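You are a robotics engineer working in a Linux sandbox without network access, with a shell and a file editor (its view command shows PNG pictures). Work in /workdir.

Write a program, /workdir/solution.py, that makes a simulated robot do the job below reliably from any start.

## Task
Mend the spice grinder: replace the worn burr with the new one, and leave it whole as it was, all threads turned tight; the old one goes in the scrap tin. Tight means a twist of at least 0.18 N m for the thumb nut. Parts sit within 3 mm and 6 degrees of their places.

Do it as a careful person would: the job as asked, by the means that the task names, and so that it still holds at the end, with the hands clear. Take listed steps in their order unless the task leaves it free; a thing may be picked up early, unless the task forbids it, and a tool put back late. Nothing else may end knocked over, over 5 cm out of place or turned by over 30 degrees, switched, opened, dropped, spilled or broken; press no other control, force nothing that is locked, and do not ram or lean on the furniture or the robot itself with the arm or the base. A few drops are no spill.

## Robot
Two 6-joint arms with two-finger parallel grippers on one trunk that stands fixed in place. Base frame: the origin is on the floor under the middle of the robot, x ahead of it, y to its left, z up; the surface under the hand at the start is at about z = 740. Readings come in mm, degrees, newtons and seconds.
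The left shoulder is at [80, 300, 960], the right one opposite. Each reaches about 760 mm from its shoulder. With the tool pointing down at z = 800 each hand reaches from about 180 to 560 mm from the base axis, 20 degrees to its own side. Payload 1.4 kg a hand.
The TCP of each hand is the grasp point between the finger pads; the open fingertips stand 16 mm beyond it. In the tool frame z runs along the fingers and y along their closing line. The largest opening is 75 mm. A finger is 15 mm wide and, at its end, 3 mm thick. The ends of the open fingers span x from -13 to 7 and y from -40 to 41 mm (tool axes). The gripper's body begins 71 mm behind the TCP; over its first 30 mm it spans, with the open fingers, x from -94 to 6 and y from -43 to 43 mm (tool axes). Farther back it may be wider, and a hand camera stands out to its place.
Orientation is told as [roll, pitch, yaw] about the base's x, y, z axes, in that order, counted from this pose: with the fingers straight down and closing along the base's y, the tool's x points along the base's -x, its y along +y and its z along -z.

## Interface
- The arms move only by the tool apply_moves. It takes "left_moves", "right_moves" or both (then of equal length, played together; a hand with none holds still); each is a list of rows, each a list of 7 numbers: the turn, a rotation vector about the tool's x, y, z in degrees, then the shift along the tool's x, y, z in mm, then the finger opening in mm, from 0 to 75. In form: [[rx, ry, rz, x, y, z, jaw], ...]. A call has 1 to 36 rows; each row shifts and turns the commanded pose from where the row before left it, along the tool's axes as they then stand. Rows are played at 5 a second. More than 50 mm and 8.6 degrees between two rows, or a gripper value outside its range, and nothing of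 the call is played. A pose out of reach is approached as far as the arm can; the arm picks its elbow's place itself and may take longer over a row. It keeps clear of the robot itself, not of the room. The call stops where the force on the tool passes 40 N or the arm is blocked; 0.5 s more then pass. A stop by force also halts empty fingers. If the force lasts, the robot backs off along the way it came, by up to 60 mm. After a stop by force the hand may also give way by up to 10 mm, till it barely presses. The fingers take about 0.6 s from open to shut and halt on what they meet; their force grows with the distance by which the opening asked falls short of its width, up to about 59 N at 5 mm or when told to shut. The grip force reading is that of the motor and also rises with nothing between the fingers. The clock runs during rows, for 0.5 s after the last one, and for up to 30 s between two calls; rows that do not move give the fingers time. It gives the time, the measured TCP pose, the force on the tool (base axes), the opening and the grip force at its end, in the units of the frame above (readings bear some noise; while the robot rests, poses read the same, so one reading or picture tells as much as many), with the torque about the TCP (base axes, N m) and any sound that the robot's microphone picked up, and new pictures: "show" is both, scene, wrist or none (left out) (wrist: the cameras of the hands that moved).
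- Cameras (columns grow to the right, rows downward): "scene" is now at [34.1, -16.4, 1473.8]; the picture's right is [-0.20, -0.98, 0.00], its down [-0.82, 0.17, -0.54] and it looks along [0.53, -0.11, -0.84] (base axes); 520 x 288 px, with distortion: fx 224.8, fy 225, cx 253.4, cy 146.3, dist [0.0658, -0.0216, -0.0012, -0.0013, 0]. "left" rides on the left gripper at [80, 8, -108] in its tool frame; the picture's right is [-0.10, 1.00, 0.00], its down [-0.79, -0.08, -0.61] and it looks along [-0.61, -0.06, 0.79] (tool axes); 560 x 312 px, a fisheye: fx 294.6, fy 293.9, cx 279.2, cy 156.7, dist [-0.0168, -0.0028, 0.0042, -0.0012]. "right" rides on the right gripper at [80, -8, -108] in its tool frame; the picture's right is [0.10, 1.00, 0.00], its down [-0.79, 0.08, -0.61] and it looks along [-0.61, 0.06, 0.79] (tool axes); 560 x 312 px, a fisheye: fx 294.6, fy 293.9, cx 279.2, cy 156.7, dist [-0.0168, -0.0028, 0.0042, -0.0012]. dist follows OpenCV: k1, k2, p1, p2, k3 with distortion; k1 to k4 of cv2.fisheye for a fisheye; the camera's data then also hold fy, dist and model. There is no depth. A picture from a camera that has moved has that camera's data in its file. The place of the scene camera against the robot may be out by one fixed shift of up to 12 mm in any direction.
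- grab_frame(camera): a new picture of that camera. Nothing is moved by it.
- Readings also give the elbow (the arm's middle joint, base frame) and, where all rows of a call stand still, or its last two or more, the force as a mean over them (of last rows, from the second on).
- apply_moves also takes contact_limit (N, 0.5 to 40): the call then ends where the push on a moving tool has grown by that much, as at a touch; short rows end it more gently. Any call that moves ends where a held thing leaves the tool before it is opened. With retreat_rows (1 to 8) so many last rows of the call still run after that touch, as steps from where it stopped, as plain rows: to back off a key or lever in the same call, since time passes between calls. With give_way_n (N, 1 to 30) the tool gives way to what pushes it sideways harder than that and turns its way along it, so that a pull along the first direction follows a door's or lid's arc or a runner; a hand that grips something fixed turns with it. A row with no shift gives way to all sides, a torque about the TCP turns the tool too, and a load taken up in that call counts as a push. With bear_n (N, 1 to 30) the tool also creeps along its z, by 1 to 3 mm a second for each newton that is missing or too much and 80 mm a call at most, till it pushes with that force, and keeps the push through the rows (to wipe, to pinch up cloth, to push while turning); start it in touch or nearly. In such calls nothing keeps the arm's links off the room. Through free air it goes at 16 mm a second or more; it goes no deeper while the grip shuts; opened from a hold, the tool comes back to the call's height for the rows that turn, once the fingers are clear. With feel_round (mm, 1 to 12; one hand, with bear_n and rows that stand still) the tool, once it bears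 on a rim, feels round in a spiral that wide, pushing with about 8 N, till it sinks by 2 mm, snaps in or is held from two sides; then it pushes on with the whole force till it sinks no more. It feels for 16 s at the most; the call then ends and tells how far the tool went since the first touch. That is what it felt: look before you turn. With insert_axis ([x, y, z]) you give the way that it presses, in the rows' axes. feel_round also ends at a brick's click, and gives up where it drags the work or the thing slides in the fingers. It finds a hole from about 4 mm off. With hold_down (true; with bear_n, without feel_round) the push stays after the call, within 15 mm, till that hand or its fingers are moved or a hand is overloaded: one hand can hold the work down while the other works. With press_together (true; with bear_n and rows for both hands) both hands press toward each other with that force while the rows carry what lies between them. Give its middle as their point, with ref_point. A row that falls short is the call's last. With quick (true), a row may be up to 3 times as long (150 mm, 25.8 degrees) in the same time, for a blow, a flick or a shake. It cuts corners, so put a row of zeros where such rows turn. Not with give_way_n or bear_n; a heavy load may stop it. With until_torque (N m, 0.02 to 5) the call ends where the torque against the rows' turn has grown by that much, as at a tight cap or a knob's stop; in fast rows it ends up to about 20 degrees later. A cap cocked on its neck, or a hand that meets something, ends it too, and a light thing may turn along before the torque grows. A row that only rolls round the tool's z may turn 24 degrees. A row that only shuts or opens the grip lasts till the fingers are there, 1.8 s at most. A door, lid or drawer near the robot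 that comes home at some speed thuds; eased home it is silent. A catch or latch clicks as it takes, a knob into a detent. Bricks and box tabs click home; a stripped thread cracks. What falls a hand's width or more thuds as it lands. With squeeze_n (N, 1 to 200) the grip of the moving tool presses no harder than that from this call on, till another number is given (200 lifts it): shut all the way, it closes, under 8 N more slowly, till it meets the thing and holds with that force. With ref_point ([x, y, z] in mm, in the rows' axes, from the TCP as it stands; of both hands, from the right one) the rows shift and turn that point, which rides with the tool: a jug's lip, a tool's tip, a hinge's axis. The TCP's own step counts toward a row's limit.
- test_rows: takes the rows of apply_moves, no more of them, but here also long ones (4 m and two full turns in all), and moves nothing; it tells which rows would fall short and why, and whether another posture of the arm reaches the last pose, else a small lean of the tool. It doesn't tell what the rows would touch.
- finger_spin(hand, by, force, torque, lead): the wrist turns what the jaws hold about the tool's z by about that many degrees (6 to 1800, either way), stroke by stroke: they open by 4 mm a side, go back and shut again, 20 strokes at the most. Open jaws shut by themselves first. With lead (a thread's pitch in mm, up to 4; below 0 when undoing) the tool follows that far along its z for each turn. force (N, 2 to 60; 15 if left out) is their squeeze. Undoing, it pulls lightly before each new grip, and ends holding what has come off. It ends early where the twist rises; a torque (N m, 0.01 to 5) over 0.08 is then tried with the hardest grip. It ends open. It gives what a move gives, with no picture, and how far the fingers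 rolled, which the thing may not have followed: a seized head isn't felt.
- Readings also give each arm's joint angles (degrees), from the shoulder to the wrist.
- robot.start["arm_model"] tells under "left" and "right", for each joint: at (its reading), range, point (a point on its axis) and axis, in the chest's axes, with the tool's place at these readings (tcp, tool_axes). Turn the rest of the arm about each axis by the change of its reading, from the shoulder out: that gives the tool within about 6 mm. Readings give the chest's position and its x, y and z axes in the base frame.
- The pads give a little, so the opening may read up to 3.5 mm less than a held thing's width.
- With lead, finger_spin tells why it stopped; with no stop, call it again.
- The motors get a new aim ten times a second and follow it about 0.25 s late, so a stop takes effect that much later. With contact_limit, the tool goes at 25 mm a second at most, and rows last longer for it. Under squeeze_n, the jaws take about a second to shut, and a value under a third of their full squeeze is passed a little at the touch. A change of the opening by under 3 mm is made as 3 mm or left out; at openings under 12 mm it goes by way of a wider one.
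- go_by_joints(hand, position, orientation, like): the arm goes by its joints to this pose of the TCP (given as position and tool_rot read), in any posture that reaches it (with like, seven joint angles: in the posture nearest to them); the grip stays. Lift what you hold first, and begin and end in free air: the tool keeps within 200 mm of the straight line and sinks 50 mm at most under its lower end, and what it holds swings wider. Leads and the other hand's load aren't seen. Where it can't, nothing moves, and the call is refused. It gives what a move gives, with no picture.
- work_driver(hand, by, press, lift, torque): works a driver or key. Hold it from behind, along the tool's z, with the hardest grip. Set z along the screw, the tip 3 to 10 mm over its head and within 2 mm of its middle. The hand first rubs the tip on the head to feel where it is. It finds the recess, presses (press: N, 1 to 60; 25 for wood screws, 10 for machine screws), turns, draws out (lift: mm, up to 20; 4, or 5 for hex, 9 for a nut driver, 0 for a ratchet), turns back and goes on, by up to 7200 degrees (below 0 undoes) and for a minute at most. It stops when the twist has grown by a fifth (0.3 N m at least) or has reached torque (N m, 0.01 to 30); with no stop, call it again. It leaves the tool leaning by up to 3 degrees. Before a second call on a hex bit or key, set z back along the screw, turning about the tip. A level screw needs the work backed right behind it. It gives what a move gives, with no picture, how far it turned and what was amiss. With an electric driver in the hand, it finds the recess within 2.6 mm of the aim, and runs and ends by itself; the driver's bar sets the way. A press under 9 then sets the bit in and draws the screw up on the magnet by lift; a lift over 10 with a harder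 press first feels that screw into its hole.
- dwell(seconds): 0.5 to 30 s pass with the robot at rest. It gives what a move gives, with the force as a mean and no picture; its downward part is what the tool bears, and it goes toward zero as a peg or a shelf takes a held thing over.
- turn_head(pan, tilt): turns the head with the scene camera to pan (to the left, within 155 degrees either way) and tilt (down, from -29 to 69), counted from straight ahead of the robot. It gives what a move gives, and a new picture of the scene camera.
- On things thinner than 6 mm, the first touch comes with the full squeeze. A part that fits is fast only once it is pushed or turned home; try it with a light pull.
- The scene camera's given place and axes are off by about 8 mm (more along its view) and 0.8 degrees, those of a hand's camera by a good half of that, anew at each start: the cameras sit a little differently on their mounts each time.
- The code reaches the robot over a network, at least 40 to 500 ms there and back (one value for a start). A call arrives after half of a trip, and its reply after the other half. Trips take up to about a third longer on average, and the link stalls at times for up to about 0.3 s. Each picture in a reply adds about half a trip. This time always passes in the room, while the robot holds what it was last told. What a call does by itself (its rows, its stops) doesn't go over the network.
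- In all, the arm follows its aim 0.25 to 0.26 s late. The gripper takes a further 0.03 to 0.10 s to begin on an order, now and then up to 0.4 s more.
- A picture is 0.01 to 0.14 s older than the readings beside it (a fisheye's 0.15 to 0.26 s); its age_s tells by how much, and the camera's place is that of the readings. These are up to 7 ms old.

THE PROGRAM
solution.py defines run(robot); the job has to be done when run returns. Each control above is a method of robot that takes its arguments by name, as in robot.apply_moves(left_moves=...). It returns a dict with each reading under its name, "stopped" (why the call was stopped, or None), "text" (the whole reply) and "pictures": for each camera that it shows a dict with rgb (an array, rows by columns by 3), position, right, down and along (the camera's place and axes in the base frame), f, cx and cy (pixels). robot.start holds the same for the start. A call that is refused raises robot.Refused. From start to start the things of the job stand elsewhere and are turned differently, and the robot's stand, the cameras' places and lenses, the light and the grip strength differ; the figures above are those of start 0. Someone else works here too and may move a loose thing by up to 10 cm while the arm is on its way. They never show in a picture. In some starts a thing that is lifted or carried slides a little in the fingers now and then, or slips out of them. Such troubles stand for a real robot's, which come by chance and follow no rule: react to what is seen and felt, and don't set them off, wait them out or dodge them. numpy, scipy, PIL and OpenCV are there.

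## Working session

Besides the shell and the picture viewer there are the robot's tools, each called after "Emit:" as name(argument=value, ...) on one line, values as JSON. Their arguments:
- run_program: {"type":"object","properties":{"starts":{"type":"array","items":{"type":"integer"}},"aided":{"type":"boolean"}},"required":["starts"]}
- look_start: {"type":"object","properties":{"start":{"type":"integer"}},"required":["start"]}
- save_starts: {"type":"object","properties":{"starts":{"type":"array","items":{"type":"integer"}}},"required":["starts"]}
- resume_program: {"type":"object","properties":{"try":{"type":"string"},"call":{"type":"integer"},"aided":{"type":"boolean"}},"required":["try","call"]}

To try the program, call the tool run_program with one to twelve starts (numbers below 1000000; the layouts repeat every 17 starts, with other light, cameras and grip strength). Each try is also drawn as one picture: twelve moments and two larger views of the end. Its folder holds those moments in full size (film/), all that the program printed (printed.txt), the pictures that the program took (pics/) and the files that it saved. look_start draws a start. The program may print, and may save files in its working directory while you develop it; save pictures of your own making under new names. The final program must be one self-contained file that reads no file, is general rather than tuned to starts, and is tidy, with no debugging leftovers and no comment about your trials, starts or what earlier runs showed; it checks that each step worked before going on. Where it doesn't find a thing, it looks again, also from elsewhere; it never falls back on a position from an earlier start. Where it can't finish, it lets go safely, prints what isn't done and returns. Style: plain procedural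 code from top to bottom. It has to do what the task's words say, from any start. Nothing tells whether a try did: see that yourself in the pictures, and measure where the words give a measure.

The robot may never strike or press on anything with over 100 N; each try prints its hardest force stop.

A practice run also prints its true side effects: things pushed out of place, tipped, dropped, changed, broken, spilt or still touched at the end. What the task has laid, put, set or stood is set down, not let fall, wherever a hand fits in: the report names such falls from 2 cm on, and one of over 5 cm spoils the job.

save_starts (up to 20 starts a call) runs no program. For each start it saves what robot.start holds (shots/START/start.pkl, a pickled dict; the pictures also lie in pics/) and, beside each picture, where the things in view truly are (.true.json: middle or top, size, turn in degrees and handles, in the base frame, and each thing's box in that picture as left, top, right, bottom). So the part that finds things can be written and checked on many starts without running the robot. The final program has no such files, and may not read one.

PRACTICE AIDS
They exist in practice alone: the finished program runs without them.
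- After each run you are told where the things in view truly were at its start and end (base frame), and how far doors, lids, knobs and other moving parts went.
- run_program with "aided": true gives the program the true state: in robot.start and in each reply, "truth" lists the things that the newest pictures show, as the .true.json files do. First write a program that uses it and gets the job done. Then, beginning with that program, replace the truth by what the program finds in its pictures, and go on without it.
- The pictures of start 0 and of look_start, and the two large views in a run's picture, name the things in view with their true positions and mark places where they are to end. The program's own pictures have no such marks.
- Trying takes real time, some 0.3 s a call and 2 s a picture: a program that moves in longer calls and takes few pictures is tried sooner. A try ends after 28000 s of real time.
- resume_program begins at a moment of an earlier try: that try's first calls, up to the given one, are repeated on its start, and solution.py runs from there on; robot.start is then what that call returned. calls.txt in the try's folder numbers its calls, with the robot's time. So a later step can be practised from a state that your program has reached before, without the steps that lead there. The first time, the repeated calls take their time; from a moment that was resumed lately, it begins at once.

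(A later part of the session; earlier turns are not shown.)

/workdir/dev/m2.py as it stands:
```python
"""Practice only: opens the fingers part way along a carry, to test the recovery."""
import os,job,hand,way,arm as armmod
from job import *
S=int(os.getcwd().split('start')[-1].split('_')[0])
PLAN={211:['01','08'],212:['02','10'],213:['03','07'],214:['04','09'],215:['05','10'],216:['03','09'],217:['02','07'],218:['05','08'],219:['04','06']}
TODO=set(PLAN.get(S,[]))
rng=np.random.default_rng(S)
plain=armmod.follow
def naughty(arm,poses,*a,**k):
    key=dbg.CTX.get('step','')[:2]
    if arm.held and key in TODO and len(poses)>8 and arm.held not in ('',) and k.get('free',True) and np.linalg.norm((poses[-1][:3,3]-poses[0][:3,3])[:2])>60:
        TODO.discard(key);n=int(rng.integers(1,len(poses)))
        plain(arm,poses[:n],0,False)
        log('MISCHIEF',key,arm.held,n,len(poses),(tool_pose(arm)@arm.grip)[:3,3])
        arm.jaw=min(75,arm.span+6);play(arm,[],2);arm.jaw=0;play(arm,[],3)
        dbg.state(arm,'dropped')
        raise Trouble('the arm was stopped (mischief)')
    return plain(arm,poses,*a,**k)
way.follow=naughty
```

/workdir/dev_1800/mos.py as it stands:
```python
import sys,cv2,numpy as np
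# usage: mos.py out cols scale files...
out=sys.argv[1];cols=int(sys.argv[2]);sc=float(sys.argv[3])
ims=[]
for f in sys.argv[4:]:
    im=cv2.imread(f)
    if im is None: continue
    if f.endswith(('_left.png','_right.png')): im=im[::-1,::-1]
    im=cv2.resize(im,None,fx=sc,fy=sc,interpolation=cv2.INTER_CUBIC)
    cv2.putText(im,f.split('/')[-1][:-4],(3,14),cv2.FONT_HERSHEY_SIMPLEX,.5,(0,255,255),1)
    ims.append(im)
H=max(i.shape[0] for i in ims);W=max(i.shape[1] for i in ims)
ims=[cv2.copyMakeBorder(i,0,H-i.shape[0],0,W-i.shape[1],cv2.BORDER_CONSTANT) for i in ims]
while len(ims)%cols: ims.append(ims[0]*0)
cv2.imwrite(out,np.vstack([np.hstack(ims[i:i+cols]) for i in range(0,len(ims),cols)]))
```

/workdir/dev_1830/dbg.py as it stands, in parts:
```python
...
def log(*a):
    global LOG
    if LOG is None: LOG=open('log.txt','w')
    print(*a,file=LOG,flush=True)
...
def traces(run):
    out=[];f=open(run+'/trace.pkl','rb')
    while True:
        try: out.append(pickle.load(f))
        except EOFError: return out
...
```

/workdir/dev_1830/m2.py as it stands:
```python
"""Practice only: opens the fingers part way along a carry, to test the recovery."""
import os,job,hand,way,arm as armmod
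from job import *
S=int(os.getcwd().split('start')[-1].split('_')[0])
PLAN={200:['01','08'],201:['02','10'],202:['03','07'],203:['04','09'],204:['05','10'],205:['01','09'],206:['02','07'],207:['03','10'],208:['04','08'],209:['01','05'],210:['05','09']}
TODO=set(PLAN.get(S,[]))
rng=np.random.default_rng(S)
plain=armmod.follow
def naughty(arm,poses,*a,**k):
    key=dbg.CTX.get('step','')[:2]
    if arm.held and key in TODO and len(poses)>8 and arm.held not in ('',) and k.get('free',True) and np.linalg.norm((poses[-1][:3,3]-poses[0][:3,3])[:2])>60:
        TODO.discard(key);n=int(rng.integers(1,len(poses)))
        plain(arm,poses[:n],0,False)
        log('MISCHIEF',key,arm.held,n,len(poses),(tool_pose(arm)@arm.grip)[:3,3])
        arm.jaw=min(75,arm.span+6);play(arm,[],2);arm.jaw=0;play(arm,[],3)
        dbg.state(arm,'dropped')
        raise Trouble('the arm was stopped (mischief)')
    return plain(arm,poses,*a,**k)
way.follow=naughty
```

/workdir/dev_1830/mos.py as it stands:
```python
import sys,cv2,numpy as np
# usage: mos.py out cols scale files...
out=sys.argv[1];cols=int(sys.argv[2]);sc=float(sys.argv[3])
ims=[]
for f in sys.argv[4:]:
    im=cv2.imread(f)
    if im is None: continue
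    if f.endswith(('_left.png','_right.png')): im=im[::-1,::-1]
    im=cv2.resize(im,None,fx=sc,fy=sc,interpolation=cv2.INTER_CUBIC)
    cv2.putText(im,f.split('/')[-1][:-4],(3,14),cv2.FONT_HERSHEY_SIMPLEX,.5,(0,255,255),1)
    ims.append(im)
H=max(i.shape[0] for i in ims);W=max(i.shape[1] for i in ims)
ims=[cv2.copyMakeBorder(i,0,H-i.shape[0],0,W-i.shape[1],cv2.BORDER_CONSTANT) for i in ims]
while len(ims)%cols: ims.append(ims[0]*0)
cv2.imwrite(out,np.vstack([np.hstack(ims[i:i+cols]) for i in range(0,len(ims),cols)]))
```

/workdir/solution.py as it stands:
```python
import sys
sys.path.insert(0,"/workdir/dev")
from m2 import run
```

Emit:
run_program(starts=[211,212,213,214,215,216,217,218,219,220,221,222], aided=true)

```text
start 211: the program ran to its end; ended at 1889 s after 646 calls; force stops 0; side effects: none; picture: runs/032_start211/film.png
truly, at the start (base frame, mm): spice grinder base middle [513.0, -196.0, 828.0], turned -84.0 degrees; new burr middle [515.0, -443.0, 758.0], turned -38.0 degrees; grinding ring middle [519.0, -196.0, 827.0], turned -84.0 degrees; brass hopper middle [519.0, -196.0, 855.0], turned -84.0 degrees; grinder crank middle [522.0, -230.0, 910.0], turned -84.0 degrees; thumb nut middle [519.0, -196.0, 914.0], turned -84.0 degrees; scrap tin top [512.0, 74.0, 744.0], turned -96.0 degrees; spares board middle [450.0, -460.0, 745.0], turned -90.0 degrees; scrap tin middle [512.0, 74.0, 754.0], turned -96.0 degrees; spice grinder leaflet middle [748.0, -83.0, 873.0], turned -95.0 degrees
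truly, at the end (base frame, mm): spice grinder base middle [513.0, -196.0, 828.0], turned -84.0 degrees; new burr middle [519.0, -196.0, 824.0], turned -29.0 degrees; grinding ring middle [520.0, -195.0, 827.0], turned -84.0 degrees; brass hopper middle [214.0, -294.0, 777.0], turned 57.0 degrees; grinder crank middle [368.0, 98.0, 758.0], turned -33.0 degrees; thumb nut middle [352.0, -129.0, 753.0], turned -60.0 degrees; worn burr middle [520.0, 79.0, 756.0], turned -62.0 degrees; scrap tin top [513.0, 75.0, 744.0], turned -95.0 degrees; spares board middle [450.0, -460.0, 745.0], turned -90.0 degrees; scrap tin middle [513.0, 75.0, 754.0], turned -95.0 degrees
nut: the arm was stopped (mischief)
hopper: the arm was stopped (mischief)
hopper: not to be found: hopper
hopper: not to be found: hopper
hopper: not to be found: hopper
hopper: not to be found: hopper
hopper: not to be found: hopper
hopper: not to be found: hopper
Not done: fit the hopper; fit the crank; turn the nut tight; set the crank straight

start 212: the program ran to its end; ended at 1426 s after 392 calls; force stops 0; side effects: sm crank on the floor; picture: runs/032_start212/film.png
truly, at the start (base frame, mm): spice grinder base middle [477.0, -206.0, 828.0], turned -125.0 degrees; new burr middle [600.0, -541.0, 762.0], turned 40.0 degrees; grinding ring middle [483.0, -210.0, 827.0], turned -125.0 degrees; brass hopper middle [483.0, -210.0, 855.0], turned -125.0 degrees; grinder crank middle [463.0, -238.0, 910.0], turned -125.0 degrees; thumb nut middle [483.0, -210.0, 914.0], turned -125.0 degrees; worn burr middle [483.0, -210.0, 824.0], turned -125.0 degrees; scrap tin top [636.0, 61.0, 744.0], turned -97.0 degrees; spares board middle [550.0, -510.0, 745.0], turned -90.0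 degrees; scrap tin middle [636.0, 61.0, 754.0], turned -97.0 degrees
truly, at the end (base frame, mm): spice grinder base middle [477.0, -206.0, 828.0], turned -125.0 degrees; new burr middle [600.0, -541.0, 762.0], turned 40.0 degrees; grinding ring middle [483.0, -210.0, 827.0], turned -125.0 degrees; brass hopper middle [483.0, -209.0, 855.0], turned -125.0 degrees; thumb nut middle [446.0, 25.0, 749.0], turned -161.0 degrees; worn burr middle [483.0, -210.0, 824.0], turned -125.0 degrees; scrap tin top [636.0, 61.0, 744.0], turned -97.0 degrees
crank: the arm was stopped (mischief)
crank: right hand out of reach, approached as far as the arm can: row 8 (row 8: the arm would meet the robot's body; short by 6.0 mm and 5.0 degrees)
crank: not to be found: crank
crank: right hand out of reach, approached as far as the arm can: row 32 (row 32: the arm would meet the robot's body; short by 6.0 mm and 0.0 degrees)
crank: not to be found: crank
crank: not to be found: crank
crank: not to be found: crank
Not done: take off the crank; take off the hopper; take off the ring; put the worn burr in the tin; fit the new burr; fit the ring; fit the hopper; fit the crank; turn the nut tight; set the crank straight

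start 213: the program ran to its end; ended at 1556 s after 835 calls; force stops 0; side effects: none; picture: runs/032_start213/film.png
truly, at the start (base frame, mm): spice grinder base middle [478.0, -159.0, 828.0], turned -73.0 degrees; new burr middle [424.0, -426.0, 762.0], turned 46.0 degrees; grinding ring middle [484.0, -157.0, 827.0], turned -73.0 degrees; brass hopper middle [484.0, -157.0, 855.0], turned -73.0 degrees; grinder crank middle [494.0, -190.0, 910.0], turned -73.0 degrees; thumb nut middle [484.0, -157.0, 914.0], turned -73.0 degrees; scrap tin top [531.0, 204.0, 744.0], turned -83.0 degrees; spares board middle [471.0, -379.0, 745.0], turned -82.0 degrees; scrap tin middle [531.0, 204.0, 754.0], turned -83.0 degrees
truly, at the end (base frame, mm): spice grinder base middle [478.0, -159.0, 828.0], turned -73.0 degrees; grinding ring middle [484.0, -158.0, 827.0], turned -74.0 degrees; brass hopper middle [484.0, -158.0, 855.0], turned 163.0 degrees; grinder crank middle [492.0, -190.0, 910.0], turned -76.0 degrees; thumb nut middle [484.0, -157.0, 914.0], turned -51.0 degrees; worn burr middle [539.0, 211.0, 756.0], turned -42.0 degrees; scrap tin top [531.0, 204.0, 744.0], turned -83.0 degrees; spares board middle [467.0, -381.0, 745.0], turned -82.0 degrees; scrap tin middle [531.0, 204.0, 754.0], turned -83.0 degrees
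hopper: the arm was stopped (mischief)
hopper: stopped in row 1 (right hand): the held thing left the tool; the commanded pose is now the measured one
hopper: right hand out of reach, approached as far as the arm can: row 1 (row 1: the arm would meet the robot's body; short by 5.0 mm and 2.0 degrees)
ring: the arm was stopped (mischief)
hopper: the hopper is not where it was
The nut is turned to 0.32 N m.
The grinder is mended.

start 214: the program ran to its end; ended at 1652 s after 775 calls; force stops 0; side effects: none; picture: runs/032_start214/film.png
truly, at the start (base frame, mm): spice grinder base middle [434.0, -206.0, 828.0], turned -142.0 degrees; new burr middle [550.0, -437.0, 762.0], turned 15.0 degrees; grinding ring middle [438.0, -210.0, 827.0], turned -142.0 degrees; brass hopper middle [438.0, -210.0, 855.0], turned -142.0 degrees; grinder crank middle [411.0, -232.0, 910.0], turned -142.0 degrees; thumb nut middle [438.0, -210.0, 914.0], turned -142.0 degrees; worn burr middle [438.0, -210.0, 824.0], turned -142.0 degrees; scrap tin top [576.0, 85.0, 744.0], turned -97.0 degrees; spares board middle [506.0, -463.0, 745.0], turned -89.0 degrees; scrap tin middle [576.0, 85.0, 754.0], turned -97.0 degrees; spice grinder leaflet middle [791.0, -68.0, 873.0], turned -102.0 degrees
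truly, at the end (base frame, mm): spice grinder base middle [434.0, -206.0, 828.0], turned -142.0 degrees; new burr middle [438.0, -210.0, 824.0], turned 44.0 degrees; grinding ring middle [437.0, -210.0, 827.0], turned -140.0 degrees; brass hopper middle [437.0, -211.0, 855.0], turned -146.0 degrees; grinder crank middle [411.0, -231.0, 910.0], turned -143.0 degrees; thumb nut middle [438.0, -211.0, 914.0], turned 142.0 degrees; worn burr middle [585.0, 92.0, 756.0], turned -115.0 degrees; scrap tin top [576.0, 85.0, 744.0], turned -97.0 degrees; spares board middle [506.0, -463.0, 745.0], turned -89.0 degrees
ring: the arm was stopped (mischief)
ring: stopped in row 9 (right hand): the held thing left the tool; the commanded pose is now the measured one
crank: the arm was stopped (mischief)
The nut is turned to 0.33 N m.
The grinder is mended.

start 215: the program ran to its end; ended at 1220 s after 641 calls; force stops 0; side effects: none; picture: runs/032_start215/film.png
truly, at the start (base frame, mm): spice grinder base middle [450.0, -164.0, 828.0], turned -66.0 degrees; new burr middle [494.0, -405.0, 762.0], turned 71.0 degrees; grinding ring middle [456.0, -162.0, 827.0], turned -66.0 degrees; brass hopper middle [456.0, -162.0, 855.0], turned -66.0 degrees; grinder crank middle [470.0, -193.0, 910.0], turned -66.0 degrees; thumb nut middle [456.0, -162.0, 914.0], turned -66.0 degrees; scrap tin top [532.0, 154.0, 744.0], turned -89.0 degrees; spares board middle [450.0, -410.0, 745.0], turned -90.0 degrees; scrap tin middle [532.0, 154.0, 754.0], turned -89.0 degrees; spice grinder leaflet middle [746.0, -96.0, 873.0], turned -80.0 degrees
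truly, at the end (base frame, mm): spice grinder base middle [450.0, -164.0, 828.0], turned -66.0 degrees; new burr middle [456.0, -162.0, 824.0], turned 105.0 degrees; grinding ring middle [457.0, -162.0, 827.0], turned -65.0 degrees; brass hopper middle [456.0, -162.0, 855.0], turned -66.0 degrees; grinder crank middle [469.0, -193.0, 910.0], turned -67.0 degrees; thumb nut middle [456.0, -162.0, 914.0], turned -165.0 degrees; worn burr middle [545.0, 162.0, 756.0], turned -43.0 degrees; scrap tin top [532.0, 154.0, 744.0], turned -89.0 degrees; spares board middle [450.0, -410.0, 745.0], turned -90.0 degrees; scrap tin middle [532.0, 154.0, 754.0], turned -89.0 degrees
nut: the arm was stopped (mischief)
The nut is turned to 0.24 N m.
The grinder is mended.

start 216: the program ran to its end; ended at 1922 s after 954 calls; force stops 1, the hardest at 40 N; side effects: none; picture: runs/032_start216/film.png
truly, at the start (base frame, mm): spice grinder base middle [381.0, -228.0, 828.0], turned -85.0 degrees; new burr middle [478.0, -521.0, 758.0], turned -25.0 degrees; grinding ring middle [387.0, -228.0, 827.0], turned -85.0 degrees; brass hopper middle [387.0, -228.0, 855.0], turned -85.0 degrees; grinder crank middle [390.0, -262.0, 910.0], turned -85.0 degrees; thumb nut middle [387.0, -228.0, 914.0], turned -85.0 degrees; scrap tin top [574.0, 145.0, 744.0], turned -79.0 degrees; scrap tin middle [574.0, 145.0, 754.0], turned -79.0 degrees; spares board middle [458.0, -461.0, 745.0], turned -87.0 degrees
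truly, at the end (base frame, mm): spice grinder base middle [381.0, -228.0, 828.0], turned -85.0 degrees; new burr middle [387.0, -228.0, 824.0], turned 73.0 degrees; grinding ring middle [388.0, -228.0, 827.0], turned -87.0 degrees; brass hopper middle [387.0, -228.0, 855.0], turned -88.0 degrees; grinder crank middle [390.0, -262.0, 910.0], turned -84.0 degrees; thumb nut middle [387.0, -228.0, 914.0], turned -158.0 degrees; worn burr middle [585.0, 157.0, 756.0], turned -57.0 degrees; scrap tin top [574.0, 145.0, 744.0], turned -79.0 degrees; spares board middle [458.0, -461.0, 745.0], turned -87.0 degrees; spice grinder leaflet middle [694.0, -185.0, 873.0], turned -100.0 degrees
hopper: the arm was stopped (mischief)
crank: the arm was stopped (mischief)
crank: stopped in row 1 (right hand): the force on the tool passed its limit at 40 N (the readings are from after the stop); the commanded pose is now the measured one
crank: the crank does not go down the shaft
The nut is turned to 0.30 N m.
The grinder is mended.

start 217: the program ran to its end; ended at 1689 s after 884 calls; force stops 0; side effects: none; picture: runs/032_start217/film.png
truly, at the start (base frame, mm): spice grinder base middle [488.0, -109.0, 828.0], turned -121.0 degrees; new burr middle [514.0, -342.0, 762.0], turned 115.0 degrees; grinding ring middle [493.0, -112.0, 827.0], turned -121.0 degrees; brass hopper middle [493.0, -112.0, 855.0], turned -121.0 degrees; grinder crank middle [476.0, -142.0, 910.0], turned -121.0 degrees; thumb nut middle [493.0, -112.0, 914.0], turned -121.0 degrees; worn burr middle [493.0, -112.0, 824.0], turned -121.0 degrees; scrap tin top [549.0, 186.0, 744.0], turned -92.0 degrees; spares board middle [473.0, -375.0, 745.0], turned -58.0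 degrees; scrap tin middle [549.0, 186.0, 754.0], turned -92.0 degrees; spice grinder leaflet middle [730.0, -20.0, 873.0], turned -93.0 degrees
truly, at the end (base frame, mm): spice grinder base middle [488.0, -109.0, 828.0], turned -121.0 degrees; new burr middle [493.0, -113.0, 824.0], turned 145.0 degrees; grinding ring middle [494.0, -112.0, 827.0], turned 124.0 degrees; brass hopper middle [493.0, -112.0, 855.0], turned -130.0 degrees; grinder crank middle [476.0, -142.0, 910.0], turned -121.0 degrees; thumb nut middle [493.0, -112.0, 914.0], turned -151.0 degrees; worn burr middle [554.0, 192.0, 756.0], turned -98.0 degrees; scrap tin top [549.0, 186.0, 744.0], turned -92.0 degrees; spares board middle [473.0, -375.0, 745.0], turned -58.0 degrees; scrap tin middle [549.0, 186.0, 754.0], turned -92.0 degrees
crank: the arm was stopped (mischief)
ring: the arm was stopped (mischief)
hopper: the hopper is not where it was
The nut is turned to 0.27 N m.
The grinder is mended.

start 218: the program ran to its end; ended at 1390 s after 729 calls; force stops 0; side effects: none; picture: runs/032_start218/film.png
truly, at the start (base frame, mm): spice grinder base middle [494.0, -136.0, 828.0], turned -121.0 degrees; new burr middle [559.0, -442.0, 762.0], turned 9.0 degrees; grinding ring middle [499.0, -139.0, 827.0], turned -121.0 degrees; brass hopper middle [499.0, -139.0, 855.0], turned -121.0 degrees; grinder crank middle [482.0, -168.0, 910.0], turned -121.0 degrees; thumb nut middle [499.0, -139.0, 914.0], turned -121.0 degrees; worn burr middle [499.0, -139.0, 824.0], turned -121.0 degrees; scrap tin top [629.0, 153.0, 744.0], turned -106.0 degrees; spares board middle [575.0, -412.0, 745.0], turned -97.0 degrees; scrap tin middle [629.0, 153.0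, 754.0], turned -106.0 degrees
truly, at the end (base frame, mm): spice grinder base middle [494.0, -136.0, 828.0], turned -121.0 degrees; new burr middle [500.0, -140.0, 824.0], turned 46.0 degrees; grinding ring middle [500.0, -140.0, 827.0], turned -121.0 degrees; brass hopper middle [499.0, -139.0, 855.0], turned -125.0 degrees; grinder crank middle [481.0, -168.0, 910.0], turned -122.0 degrees; thumb nut middle [499.0, -139.0, 914.0], turned -149.0 degrees; worn burr middle [622.0, 145.0, 756.0], turned -103.0 degrees; scrap tin top [629.0, 153.0, 744.0], turned -106.0 degrees; spares board middle [575.0, -412.0, 745.0], turned -97.0 degrees
hopper: the arm was stopped (mischief)
The nut is turned to 0.26 N m.
The grinder is mended.

start 219: the program ran to its end; ended at 1555 s after 816 calls; force stops 0; side effects: none; picture: runs/032_start219/film.png
truly, at the start (base frame, mm): spice grinder base middle [522.0, -272.0, 828.0], turned -91.0 degrees; new burr middle [506.0, -516.0, 762.0], turned 64.0 degrees; grinding ring middle [528.0, -272.0, 827.0], turned -91.0 degrees; brass hopper middle [528.0, -272.0, 855.0], turned -91.0 degrees; grinder crank middle [527.0, -307.0, 910.0], turned -91.0 degrees; thumb nut middle [528.0, -272.0, 914.0], turned -91.0 degrees; scrap tin top [588.0, 76.0, 744.0], turned -106.0 degrees; scrap tin middle [588.0, 76.0, 754.0], turned -106.0 degrees; spares board middle [533.0, -476.0, 745.0], turned -90.0 degrees
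truly, at the end (base frame, mm): spice grinder base middle [522.0, -272.0, 828.0], turned -91.0 degrees; new burr middle [528.0, -273.0, 824.0], turned 58.0 degrees; grinding ring middle [529.0, -272.0, 827.0], turned -40.0 degrees; brass hopper middle [529.0, -272.0, 855.0], turned -91.0 degrees; grinder crank middle [527.0, -307.0, 910.0], turned -91.0 degrees; thumb nut middle [528.0, -272.0, 914.0], turned -145.0 degrees; worn burr middle [596.0, 80.0, 756.0], turned -62.0 degrees; scrap tin top [588.0, 76.0, 744.0], turned -106.0 degrees; spares board middle [533.0, -476.0, 745.0], turned -90.0 degrees
ring: the arm was stopped (mischief)
ring: stopped in row 5 (right hand): the held thing left the tool; the commanded pose is now the measured one
new burr: the arm was stopped (mischief)
The nut is turned to 0.31 N m.
The grinder is mended.

start 220: the program ran to its end; ended at 1397 s after 644 calls; force stops 0; side effects: none; picture: runs/032_start220/film.png
truly, at the start (base frame, mm): spice grinder base middle [479.0, -189.0, 828.0], turned -127.0 degrees; new burr middle [583.0, -660.0, 762.0], turned 162.0 degrees; grinding ring middle [484.0, -193.0, 827.0], turned -127.0 degrees; brass hopper middle [484.0, -193.0, 855.0], turned -127.0 degrees; grinder crank middle [463.0, -220.0, 910.0], turned -127.0 degrees; thumb nut middle [484.0, -193.0, 914.0], turned -127.0 degrees; worn burr middle [484.0, -193.0, 824.0], turned -127.0 degrees; scrap tin top [670.0, 12.0, 744.0], turned -89.0 degrees; scrap tin middle [670.0, 12.0, 754.0], turned -89.0 degrees; spares board middle [574.0, -627.0, 745.0], turned -81.0 degrees
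truly, at the end (base frame, mm): spice grinder base middle [479.0, -189.0, 828.0], turned -127.0 degrees; new burr middle [484.0, -193.0, 824.0], turned -151.0 degrees; grinding ring middle [484.0, -193.0, 827.0], turned -132.0 degrees; brass hopper middle [484.0, -193.0, 855.0], turned -127.0 degrees; grinder crank middle [463.0, -220.0, 910.0], turned -127.0 degrees; thumb nut middle [484.0, -193.0, 914.0], turned -162.0 degrees; worn burr middle [679.0, 17.0, 756.0], turned -113.0 degrees; scrap tin top [670.0, 12.0, 744.0], turned -89.0 degrees
new burr: the new burr is not where it was
The nut is turned to 0.28 N m.
The grinder is mended.

start 221: the program ran to its end; ended at 1524 s after 675 calls; force stops 0; side effects: none; picture: runs/032_start221/film.png
truly, at the start (base frame, mm): spice grinder base middle [418.0, -255.0, 828.0], turned -116.0 degrees; new burr middle [411.0, -535.0, 762.0], turned -35.0 degrees; grinding ring middle [424.0, -258.0, 827.0], turned -116.0 degrees; brass hopper middle [424.0, -258.0, 855.0], turned -116.0 degrees; grinder crank middle [408.0, -289.0, 910.0], turned -116.0 degrees; thumb nut middle [424.0, -258.0, 914.0], turned -116.0 degrees; scrap tin top [545.0, 88.0, 744.0], turned -108.0 degrees; spares board middle [454.0, -485.0, 745.0], turned -86.0 degrees; scrap tin middle [545.0, 88.0, 754.0], turned -108.0 degrees; spice grinder leaflet middle [708.0, -267.0, 873.0], turned -91.0 degrees
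truly, at the end (base frame, mm): spice grinder base middle [418.0, -255.0, 828.0], turned -116.0 degrees; new burr middle [423.0, -258.0, 824.0], turned 6.0 degrees; grinding ring middle [424.0, -257.0, 827.0], turned -117.0 degrees; brass hopper middle [424.0, -258.0, 855.0], turned -113.0 degrees; grinder crank middle [408.0, -289.0, 910.0], turned -117.0 degrees; thumb nut middle [424.0, -258.0, 914.0], turned -159.0 degrees; worn burr middle [553.0, 92.0, 756.0], turned -87.0 degrees; scrap tin top [545.0, 88.0, 744.0], turned -108.0 degrees; spares board middle [454.0, -485.0, 745.0], turned -86.0 degrees; spice grinder leaflet middle [708.0, -267.0, 873.0], turned -91.0 degrees
crank: stopped in row 8 (right hand): the held thing left the tool; the commanded pose is now the measured one
The nut is turned to 0.31 N m.
The grinder is mended.

start 222: the program ran to its end; ended at 1295 s after 689 calls; force stops 0; side effects: none; picture: runs/032_start222/film.png
truly, at the start (base frame, mm): spice grinder base middle [470.0, -157.0, 828.0], turned -82.0 degrees; new burr middle [415.0, -471.0, 758.0], turned 100.0 degrees; grinding ring middle [476.0, -156.0, 827.0], turned -82.0 degrees; brass hopper middle [476.0, -156.0, 855.0], turned -82.0 degrees; grinder crank middle [481.0, -190.0, 910.0], turned -82.0 degrees; thumb nut middle [476.0, -156.0, 914.0], turned -82.0 degrees; worn burr middle [476.0, -156.0, 824.0], turned -82.0 degrees; scrap tin top [585.0, 188.0, 744.0], turned -88.0 degrees; spares board middle [450.0, -410.0, 745.0], turned -90.0 degrees; scrap tin middle [585.0, 188.0, 754.0], turned -88.0 degrees; spice grinder leaflet middle [670.0, -147.0, 873.0], turned -86.0 degrees
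truly, at the end (base frame, mm): spice grinder base middle [470.0, -157.0, 828.0], turned -82.0 degrees; new burr middle [476.0, -155.0, 824.0], turned -149.0 degrees; grinding ring middle [476.0, -155.0, 827.0], turned -76.0 degrees; brass hopper middle [477.0, -155.0, 855.0], turned -83.0 degrees; grinder crank middle [481.0, -189.0, 910.0], turned -82.0 degrees; thumb nut middle [476.0, -156.0, 914.0], turned -49.0 degrees; worn burr middle [583.0, 194.0, 756.0], turned -43.0 degrees; scrap tin top [585.0, 188.0, 744.0], turned -88.0 degrees; spares board middle [450.0, -410.0, 745.0], turned -90.0 degrees; spice grinder leaflet middle [670.0, -147.0, 873.0], turned -86.0 degrees
crank: the crank is not where it was
The nut is turned to 0.29 N m.
The grinder is mended.
```

```bash
cd /workdir; cp builds/b023.py solution.py; grep -n -A14 MISCHIEF runs/032_start212/log.txt | cut -c1-260 | head -40; echo; grep -n -A12 "MISCHIEF 08" runs/032_start211/log.txt | cut -c1-260; echo; grep -n -B12 -A6 "passed its limit" runs/032_start216/log.txt | cut -c1-230 | head -40; grep -c "STILL SHORT\|relaxed" runs/032_*/log.txt
```

```text
306:MISCHIEF 02 crank 1 17 [ 487.08 -204.23  946.25]
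307-500.7 dropped w 0.0 3.6 F [0.68, -0.15, -2.04] T [0.03, -0.07, 0.0] ['heard: thud'] base [477, -206, 828] y-125 t0 | crank [256, -44, 9] y-80 t163
308-TROUBLE 500.7 ('the arm was stopped (mischief)',)
309-  travel 20 980 0 [ 297.47 -100.74  980.  ] 1 8 1
310-  travel 20 980 0 [ 359.44 -219.77  980.  ] 1 7 1
311-  travel 20 980 0 [ 365.29 -353.83  980.  ] 1 6 1
312-  travel 20 980 0 [ 322.89 -464.27  980.  ] 1 6 1
313-    try share 0.29 all 0.28 [ 814.28 -203.8   750.54] [-0.87 -0.49 -0.  ]
314-    try share 0.15 all 0.21 [ 228.28 -109.95  751.46] [ 0.89  0.45 -0.  ]
315-    try share 0.35 all 0.29 [ 822.2  -195.97  749.54] [-0.67 -0.74  0.  ]
316-    try share 0.37 all 0.33 [211.64 -89.21 751.86] [0.7  0.72 0.  ]
317-    try share 0.41 all 0.29 [ 819.05 -192.84  754.34] [-0.57 -0.82 -0.01]
318-    try share 0.33 all 0.28 [185.78 -36.65 759.34] [ 0.17 -0.19 -0.97]
319-    try share 0.42 all 0.21 [754.47 -47.94 766.19] [-0.11 -0.11 -0.99]
320-    try share 0.33 all 0.27 [ 797.18 -180.64  756.81] [-0.27  0.08 -0.96]

540:MISCHIEF 08 hopper 8 18 [ 384.28 -282.08  932.84]
541-924.0 dropped w 0.0 46.4 F [0.02, -0.13, -2.47] T [-0.05, 0.01, 0.0]  base [513, -196, 828] y-84 t0 | hopper [214, -294, 777] y57 t72
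542-TROUBLE 924.0 ('the arm was stopped (mischief)',)
543-  travel 20 980 0 [ 297.47 -100.74  980.  ] 1 10 1
544-  travel 20 980 0 [ 359.44 -219.77  980.  ] 1 7 1
545-  travel 20 980 0 [ 365.29 -353.83  980.  ] 1 7 1
546-  travel 20 980 0 [ 322.89 -464.27  980.  ] 1 6 1
547-    try share 0.34 all 0.31 [ 656.84 -206.88  763.91] [ 0.88 -0.29  0.37]
548-    try share 0.24 all 0.24 [ 772.08 -109.67  809.65] [-0.46  0.01 -0.89]
549-    try share 0.38 all 0.32 [ 704.   -214.59  810.95] [-0.42 -0.18 -0.89]
550-    try share 0.38 all 0.33 [ 707.07 -229.99  809.72] [-0.36  0.32 -0.88]
551-    try share 0.29 all 0.26 [ 771.47 -108.89  810.78] [-0.42 -0.1  -0.9 ]
552-    try share 0.39 all 0.33 [ 703.73 -211.91  810.97] [-0.43 -0.12 -0.9 ]

599-    try share 0.53 all 0.49 [424.47 -65.77 752.63] [-0.46  0.89 -0.04]
600-    try share 0.34 all 0.35 [368.53 -90.27 751.94] [ 0.52 -0.86 -0.01]
601-    try share 0.39 all 0.41 [416.05 -70.39 751.45] [-0.46  0.89 -0.01]
602-    try share 0.31 all 0.33 [424.55 -61.19 740.52] [ 0.03 -0.01  1.  ]
603-    try share 0.84 all 0.72 [422.61 -59.82 752.22] [ 0.46 -0.89  0.01]
604-  recognise crank 0.73 [424.82 -58.75 751.59] [ 0.46 -0.89  0.02] -166
605-  choose crank cost 80 pitch -8 side -96 [ 0.  0. 14.] 22 5 lean 81
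606-  travel 20 870 0 [432.63 -73.76 790.64] 5 13 5
607-  part crank 123 0.82 [-1.01  0.52  1.51  0.41  0.17 -0.06]
608-  part crank 124 0.83 [-0.22 -0.03  0.19  0.28 -0.05  0.24]
609-  settle 5 [ 0.82  0.92 10.78]
610-  part crank 125 0.8 [-5.07 -1.18 -6.66  0.1  -0.48  0.65]
611:STOPPED stopped in row 1 (right hand): the force on the tool passed its limit at 40 N (the readings are from after the stop); the commanded pose is now the measured one 9] | right joints allow a turn about the tool's z of: [30
612:TROUBLE 1091.0 ('stopped in row 1 (right hand): the force on the tool passed its limit at 40 N (the readings are from after the stop); the commanded pose is now the measured one',)
613-  choose crank cost 88 pitch 10 side -96 [ 0.  0. 14.] 22 16 lean 99
614-  travel 20 845 0 [424.91 -71.3  785.79] 2 5 4
615-  part crank 126 0.62 [12.65 18.96  3.31  1.25  0.9  -1.9 ]
616-  part crank 127 0.89 [ 4.84  5.34  3.3  -1.27  0.01 -0.35]
617-  settle 5 [-0.19 -0.09  0.42]
618-  part crank 128 0.86 [ 0.31  0.08  0.53 -0.17 -0.44  0.46]
runs/032_start211/log.txt:0
runs/032_start212/log.txt:0
runs/032_start213/log.txt:2
runs/032_start214/log.txt:4
runs/032_start215/log.txt:0
runs/032_start216/log.txt:3
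runs/032_start217/log.txt:3
runs/032_start218/log.txt:3
runs/032_start219/log.txt:2
runs/032_start220/log.txt:3
runs/032_start221/log.txt:2
runs/032_start222/log.txt:0
```

View /workdir/runs/032_start212/film.png

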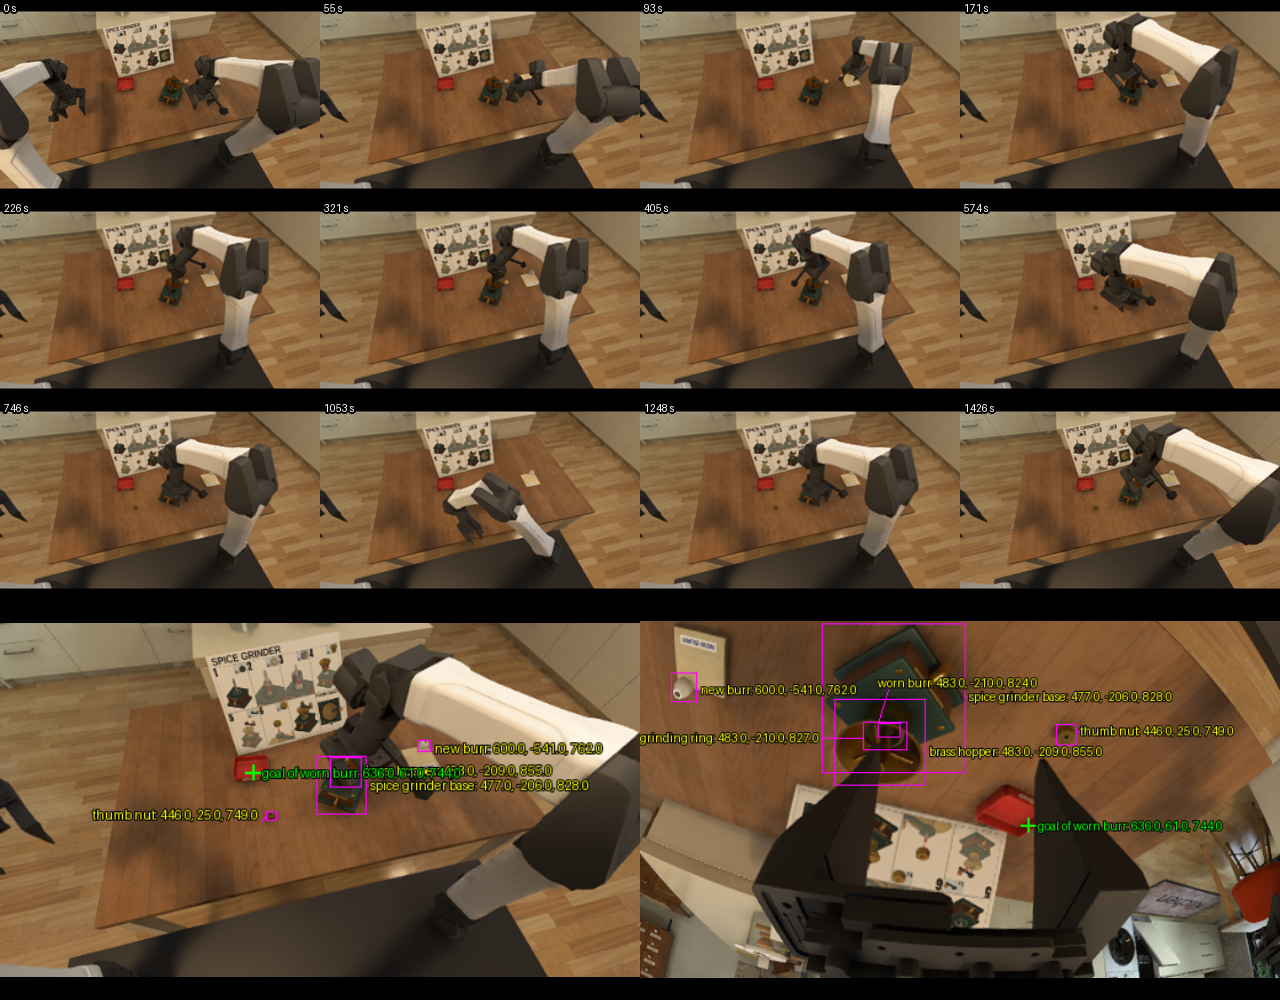

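```bash
cd /workdir/dev; python3 - <<'EOF'
import dbg,numpy as np
from job import *
tr=dbg.traces('/workdir/runs/032_start216')
for x in tr:
    if 1060<x['t']<1096:
        print(x['t'],len(x['rows']),'q',x['q'].round(1),'lead',(x['qc']-x['q']).round(1),'F',x['F'],'w',x['w'])
EOF
python3 mos.py /tmp/m.png 3 0.8 /workdir/runs/032_start216/v12[345]_right.png; grep -h "STILL SHORT\|relaxed" ../runs/032_*/log.txt | cut -c1-200; grep -h "settle" ../runs/03[12]_*/log.txt | python3 -c "
import sys,re,numpy as np
a=np.array([[float(v) for v in re.findall(r'-?\d+\.?\d*',l.split('[')[1])] for l in sys.stdin if '[' in l])
n=np.linalg.norm(a,axis=1);print(len(n),np.percentile(n,[50,90,99,99.9]),np.sort(n)[-8:])"
```

```text
1072.6 26 q [22.7 48.2 83.2 50.1 82.1 83.3] lead [-0.3  1.2 -0.4  0.2 -0.7  0.4] F [0.01, 0.21, 1.75] w 42.8
1075.4 7 q [22.7 49.7 83.7 48.1 81.9 83.1] lead [-0.5  1.7  0.2 -1.  -1.1 -0.8] F [-1.23, 0.56, 6.09] w 42.8
1077.9 6 q [22.7 49.7 83.7 48.1 81.8 83. ] lead [-0.5  2.6  0.7 -2.4 -1.3 -1.1] F [-0.23, 1.35, 10.11] w 42.8
1079.9 6 q [22.7 49.7 83.7 48.1 81.8 83. ] lead [-0.5  2.5  0.7 -2.4 -1.3 -1.1] F [-1.18, 1.35, 9.92] w 42.8
1081.3 3 q [22.7 49.1 84.8 46.7 81.8 83. ] lead [-0.5  3.2  1.6 -4.1 -1.3 -1. ] F [2.62, 3.54, 14.43] w 42.8
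1082.7 3 q [22.7 48.  86.7 44.4 81.8 82.9] lead [-0.5  4.2  2.  -4.8 -1.3 -1. ] F [1.73, 3.02, 17.66] w 42.8
1084.0 3 q [22.7 47.1 88.4 42.3 81.8 82.9] lead [-0.5  5.1  2.6 -5.8 -1.2 -0.9] F [0.75, 2.89, 21.55] w 42.8
1085.4 3 q [22.7 45.8 90.8 39.4 81.8 82.8] lead [-0.5  6.5  2.6 -5.9 -1.2 -0.9] F [-0.53, 2.52, 25.27] w 42.8
1086.9 3 q [22.7 44.6 93.1 36.5 81.9 82.8] lead [-0.5  7.7  2.9 -6.2 -1.3 -0.9] F [-2.38, 1.97, 29.54] w 42.7
1088.3 3 q [22.8 44.2 95.  34.3 82.  82.9] lead [-0.6  8.   3.5 -7.2 -1.4 -1. ] F [-2.36, 2.16, 32.32] w 42.7
1091.0 1 q [21.2 44.7 96.1 30.4 73.6 82.2] lead [ 1.   7.5  2.5 -3.3  6.9 -0.3] F [-4.98, -0.1, 32.37] w 0.0
1092.4 3 q [21.2 44.7 96.  30.5 73.6 82.1] lead [-0.   0.   0.1 -0.1  0.   0.1] F [-0.33, -0.5, 0.89] w 0.0
1093.8 2 q [21.3 44.7 95.4 29.3 74.1 82. ] lead [-0.1  0.   0.7  1.1 -0.5  0.2] F [0.91, 0.98, 0.19] w 43.4
1095.6 5 q [21.3 39.4 90.7 39.3 74.6 81.8] lead [-0.2 -1.   0.6 -1.7 -1.   0.4] F [0.5, -0.72, -1.69] w 43.6
STILL SHORT right hand out of reach, approached as far as the arm can: row 1 (row 1: the arm is stretched; short by 0.0 mm and 3.0 degrees)
  relaxed [ 0.2  -3.49  0.87  0.09 -0.3   0.41] [-2.01  3.79  5.11  0.49  1.23  0.2 ] [-4.7 -1.1  7.5]
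  relaxed [ 0.18  0.87 -0.57 -2.27 -0.31  0.5 ] [ 3.1   5.29  1.09  0.93 -0.22  0.33] [-1.8 -2.5  1.9]
  relaxed [ 0.14  0.37  1.66 -4.48 -0.76 -0.47] [ 2.45  2.82 -1.36  0.13 -0.3   0.42] [-4.6 -1.1  0.9]
  relaxed [ 0.32  1.01 -1.08  1.96  1.33  2.17] [ 0.91  1.69  0.53  0.09 -0.34 -0.29] [ 0.  -1.3  0.5]
  relaxed [-0.59  0.7  -0.85 -1.58  1.69 -1.14] [ 4.43 -2.64  2.61 -0.68 -1.2  -0.47] [-2.   0.3 -1.8]
  relaxed [-0.29  1.16  0.99 -1.82 -1.53 -0.34] [ 5.63  0.83 -2.26  1.67 -0.69 -0.12] [-2.3 -3.  -2.4]
  relaxed [-0.09 -1.26  1.21  1.01  0.68  3.09] [-0.78 -3.45 -5.2   0.53  0.83  0.7 ] [-0.1 -0.6 -0.8]
  relaxed [ 0.34 -1.68  1.39  2.89  0.67  0.47] [ 1.39 -1.93 -5.13  1.34  0.07 -0.11] [-0.4 -1.5  0.8]
  relaxed [ 0.25  1.8  -2.34  2.02  1.78  1.5 ] [-2.2   2.24 -2.99 -0.53 -0.84 -0.18] [2.  1.3 1.1]
  relaxed [ 0.34 -0.8   0.27  0.53  1.7   2.28] [-3.63 -0.33  2.53 -0.31 -0.96 -0.59] [3.5 1.7 0. ]
  relaxed [-1.1   1.41 -0.99 -3.26  2.67 -1.9 ] [ 3.92 -2.25  1.81 -0.77 -1.65 -0.47] [-3.2  0.1 -1.1]
  relaxed [-0.01  0.55 -0.94 -2.16 -0.47 -0.34] [ 8.04  1.16  0.26  0.09 -0.78  0.56] [-3.3  0.4  0.7]
  relaxed [ 0.24 -1.51  1.68 -1.61  1.46  2.4 ] [ 3.15  4.07  7.47 -0.   -0.9  -0.11] [-1.  -0.5  0.4]
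  relaxed [-1.13  1.54 -1.26 -3.38  2.35 -1.17] [ 7.16  0.21  4.38 -0.67 -1.1  -0.03] [-1.8  1.3  0.6]
STILL SHORT right hand out of reach, approached as far as the arm can: row 1 (row 1: the arm can't take that pose from this posture; short by 0.0 mm and 3.0 degrees)
  relaxed [ 0.24  0.91 -0.85  0.84  1.48  3.  ] [-0.51 -1.1  -1.72 -0.4   0.79  0.16] [-7.  -1.2 -3.4]
  relaxed [ 0.44  0.89 -0.7  -2.1  -0.57 -0.57] [ 5.61 -1.42  2.42 -0.23 -1.02  0.43] [-2.7  1.4  1.8]
  relaxed [ 0.34 -0.94  0.83 -0.77  1.59  2.53] [-0.55  2.44  2.05  0.58 -0.81 -0.14] [ 3.1 -0.2  2. ]
  relaxed [-1.02  1.41 -1.18 -2.98  2.   -1.07] [ 5.84 -0.66  1.6   0.01 -1.24 -0.24] [-2.1  0.3  0.1]
  relaxed [-0.15  1.11  1.35  1.74  0.66  0.73] [-1.99 -1.34 -2.06 -0.19  0.52 -0.34] [ 0.1 -0.3  0.8]
  relaxed [ 0.22 -1.12  1.03 -0.72  1.47  2.78] [-3.79 -0.21  0.23 -0.2  -0.5   0.41] [2.8 0.1 1.5]
1178 [ 1.00578327  1.84632933  3.78773872 10.71115917] [ 4.41332075  7.40823191  7.83695094  8.29017491  9.68707902 10.06458146
 10.85021659 28.05038681]
```

View /tmp/m.png

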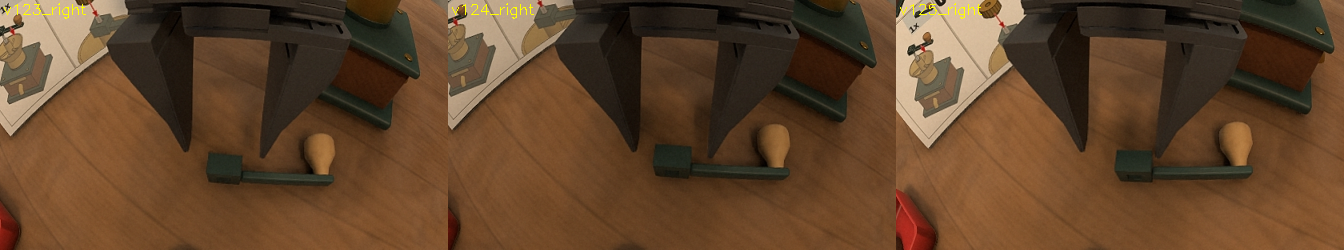

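```bash
cd /workdir; python3 - <<'EOF'
import glob,re,numpy as np
for f in sorted(glob.glob('runs/0[23][0-9]_*/log.txt')):
    L=open(f).read().split('\n');step=''
    for i,l in enumerate(L):
        if l.startswith('====='): step=l.split(' t ')[0][6:]
        if l.strip().startswith('settle') and '[' in l:
            v=np.array([float(x) for x in re.findall(r'-?\d+\.?\d*',l.split('[')[1])])
            if np.linalg.norm(v)>4.5: print(f[5:-8],step,'|',l.strip(),'|',L[i-1].strip()[:70],'|',L[i+1].strip()[:60],'|',L[i+2].strip()[:50])
EOF
grep -n "def settle" -A26 dev/arm.py; grep -n "settle(" dev/{hand,job,see}.py
```

```text
020_start69 10 nut | settle 5 [-2.91 -0.53 -3.8 ] | on shaft nut 0.59 [ 0.24  0.12  5.19 -0.14 -0.02  0.01] | 1253.2 screw 2 left 65 net 0.00 w 25.0 25.5 F [-3.2, -2.02,  | 1256.2 screw 2 left 0 net 0.03 w 25.0 25.6 F [-5.6
020_start71 09 crank | settle 5 [ 4.42 -2.42  3.25] | part crank 156 0.76 [ 1.53 -1.06  1.16  1.22  0.32 -3.51] | part crank 157 0.37 [ 0.46 -2.75 -0.59  0.88  0.18 -2.51] | 1301.6 gripped w 21.4 31.2 F [1.17, -0.87, 9.15] T
021_start81 01 nut | settle 5 [-1.92 -1.05 -5.02] | on shaft nut 0.77 [-0.05  0.    5.48  0.06  0.09 -0.11] | 415.2 undo 16 w 25.1 35.0 F None T [-0.05, -0.05, -0.04]  ba | marks 123
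031_start203 05 worn burr | settle 5 [-3.45 -1.55 -6.37] | tin 54 0 drop 1.1 [678.88  13.41 766.04] elbow 44.12799700804121 | 721.6 down w 31.5 33.9 F [-9.07, -4.86, 2.42] T [0.0, 0.12,  | travel 20 812 0 [622.67 -15.06 820.  ] 2 5 1
031_start207 03 hopper | settle 5 [ 6.96  3.15 26.99] | part hopper 78 0.7 [ 0.82  0.71 -0.97 -0.58  0.47  0.43] | part hopper 79 0.68 [ 6.27  7.3   2.72 -0.13  0.14 -0.01] | TROUBLE 768.1 ('the fingers missed the hopper', 'h
031_start207 03 hopper | settle 5 [4.15 2.13 8.49] | part hopper 88 0.68 [-0.95  2.96 -0.5  -0.28  0.3  -0.15] | part hopper 89 0.67 [ 0.39  1.4   0.14 -0.33  0.21 -0.01] | 850.9 gripped w 18.9 31.0 F [1.2, 0.24, 1.24] T [-
031_start209 09 crank | settle 5 [2.47 2.15 7.12] | part crank 129 0.56 [-0.27 -0.11 -0.05  5.28  2.06 -1.42] | part crank 130 0.83 [ 2.93  5.72 -2.5   3.96  1.68 -0.97] | 1225.7 gripped w 21.8 34.2 F [-1.72, -2.17, 21.42]
031_start209 09 crank | settle 5 [ 7.94 -1.03  2.15] | part crank 141 0.7 [ 0.24 -0.35  0.34  0.28  0.09  0.12] | part crank 142 0.38 [-13.88   7.63  -0.52   1.07   1.46  -1. | TROUBLE 1342.6 ('the fingers missed the crank', 'c
032_start211 01 nut | settle 5 [1.06 0.61 9.99] | part nut 58 0.66 [-0.2   0.26  0.36 -0.08  0.02  0.01] | part nut 59 0.6 [-0.51 -1.52 -2.19 -0.31 -0.23  0.23] | 522.5 gripped w 24.2 33.7 F [0.18, 1.39, 17.75] T 
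032_start216 09 crank | settle 5 [ 0.82  0.92 10.78] | part crank 124 0.83 [-0.22 -0.03  0.19  0.28 -0.05  0.24] | part crank 125 0.8 [-5.07 -1.18 -6.66  0.1  -0.48  0.65] | STOPPED stopped in row 1 (right hand): the force o
178:def settle(arm, T, tolerance, point=(0, 0, 0)):
179-    """Brings a point of the tool to where it lies at T, creeping with the elbow and the wrist, in free air."""
180-    if np.linalg.norm(gap(T, tool_pose(arm))[:3]) > 4:
181-        move(arm, T)
182-    weight, slack = np.array([1, 1, 0.5]), np.zeros(6)
183-    for _ in range(6):
184-        here, before = apply(tool_pose(arm), point), arm.q
185-        miss = weight * (apply(T, point) - here)
186-        if np.linalg.norm(miss) < tolerance:
187-            break
188-        J = np.array([weight * (apply(tool_pose(arm, arm.q + d), point) - here) for d in 0.1 * np.eye(6)]).T / 0.1
189-        options = []
190-        for joints in ([3], [4], [2], [3, 4], [2, 4], [2, 3], [2, 3, 4]):
191-            step, used = np.zeros(6), J[:, joints]
192-            step[joints] = np.linalg.solve(used.T @ used + 0.5 * np.eye(len(joints)), used.T @ miss)
193-            reversals = (step * arm.side < 0).sum()
194-            options.append((np.linalg.norm(J @ step - miss) + 0.15 * len(joints) + 0.2 * reversals, step))
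195-        step = min(options, key=lambda option: option[0])[1]
196-        way = np.sign(step)
197-        slack = np.where(way == -arm.side, 1.35 * friction(arm.q), slack)
198-        arm.side = np.where(way == 0, arm.side, way)
199-        play(arm, [forward(arm.hand, backward(arm.hand, arm.aim) + 0.9 * step + way * slack)], 2)
200-        slack = np.where((way != 0) & (way * (arm.q - before) < 0.3 * np.abs(step)), 0.12, 0)
201-    log("  settle", _, apply(tool_pose(arm), point) - apply(T, point))
dev/hand.py:193:    settle(arm, place @ inv(grip), 0.8)
dev/hand.py:294:    settle(arm, raised(tool, 9), 2)
dev/job.py:43:    settle(arm, nut_pose(place, yaw), 1.2)
dev/job.py:214:        settle(arm, raised(seat @ inv(arm.grip), above), 0.7 * tolerance, arm.grip[:3, 3])
dev/job.py:345:    settle(arm, place @ inv(grip), 1.2)
```

```bash
cd /workdir/dev; python3 - <<'EOF'
import dbg,glob,numpy as np,collections
c=collections.Counter();zs=[]
for run in sorted(glob.glob('/workdir/runs/03[12]_*')):
    tr=dbg.traces(run)
    for a,x in zip(tr,tr[1:]):
        if len(x['rows'])==3 and np.abs(x['rows'][0][:6]).sum()>0 and np.abs(np.array(x['rows'])[1:,:6]).sum()==0:
            F=a['F'] or a['F1'];zs.append(F[2])
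            if F[2]>12: c[run[-8:],x['ctx'].get('step'),x['rows'][0][6]]+=1
print(len(zs),np.percentile(zs,[50,90,99,99.5]));print(c)
EOF
```

```text
2041 [ 0.85  2.84  7.42 14.11]
Counter({('start209', '09 crank', 44.0): 5, ('start216', '09 crank', 44.0): 5, ('start211', '01 nut', 47.0): 2})
```

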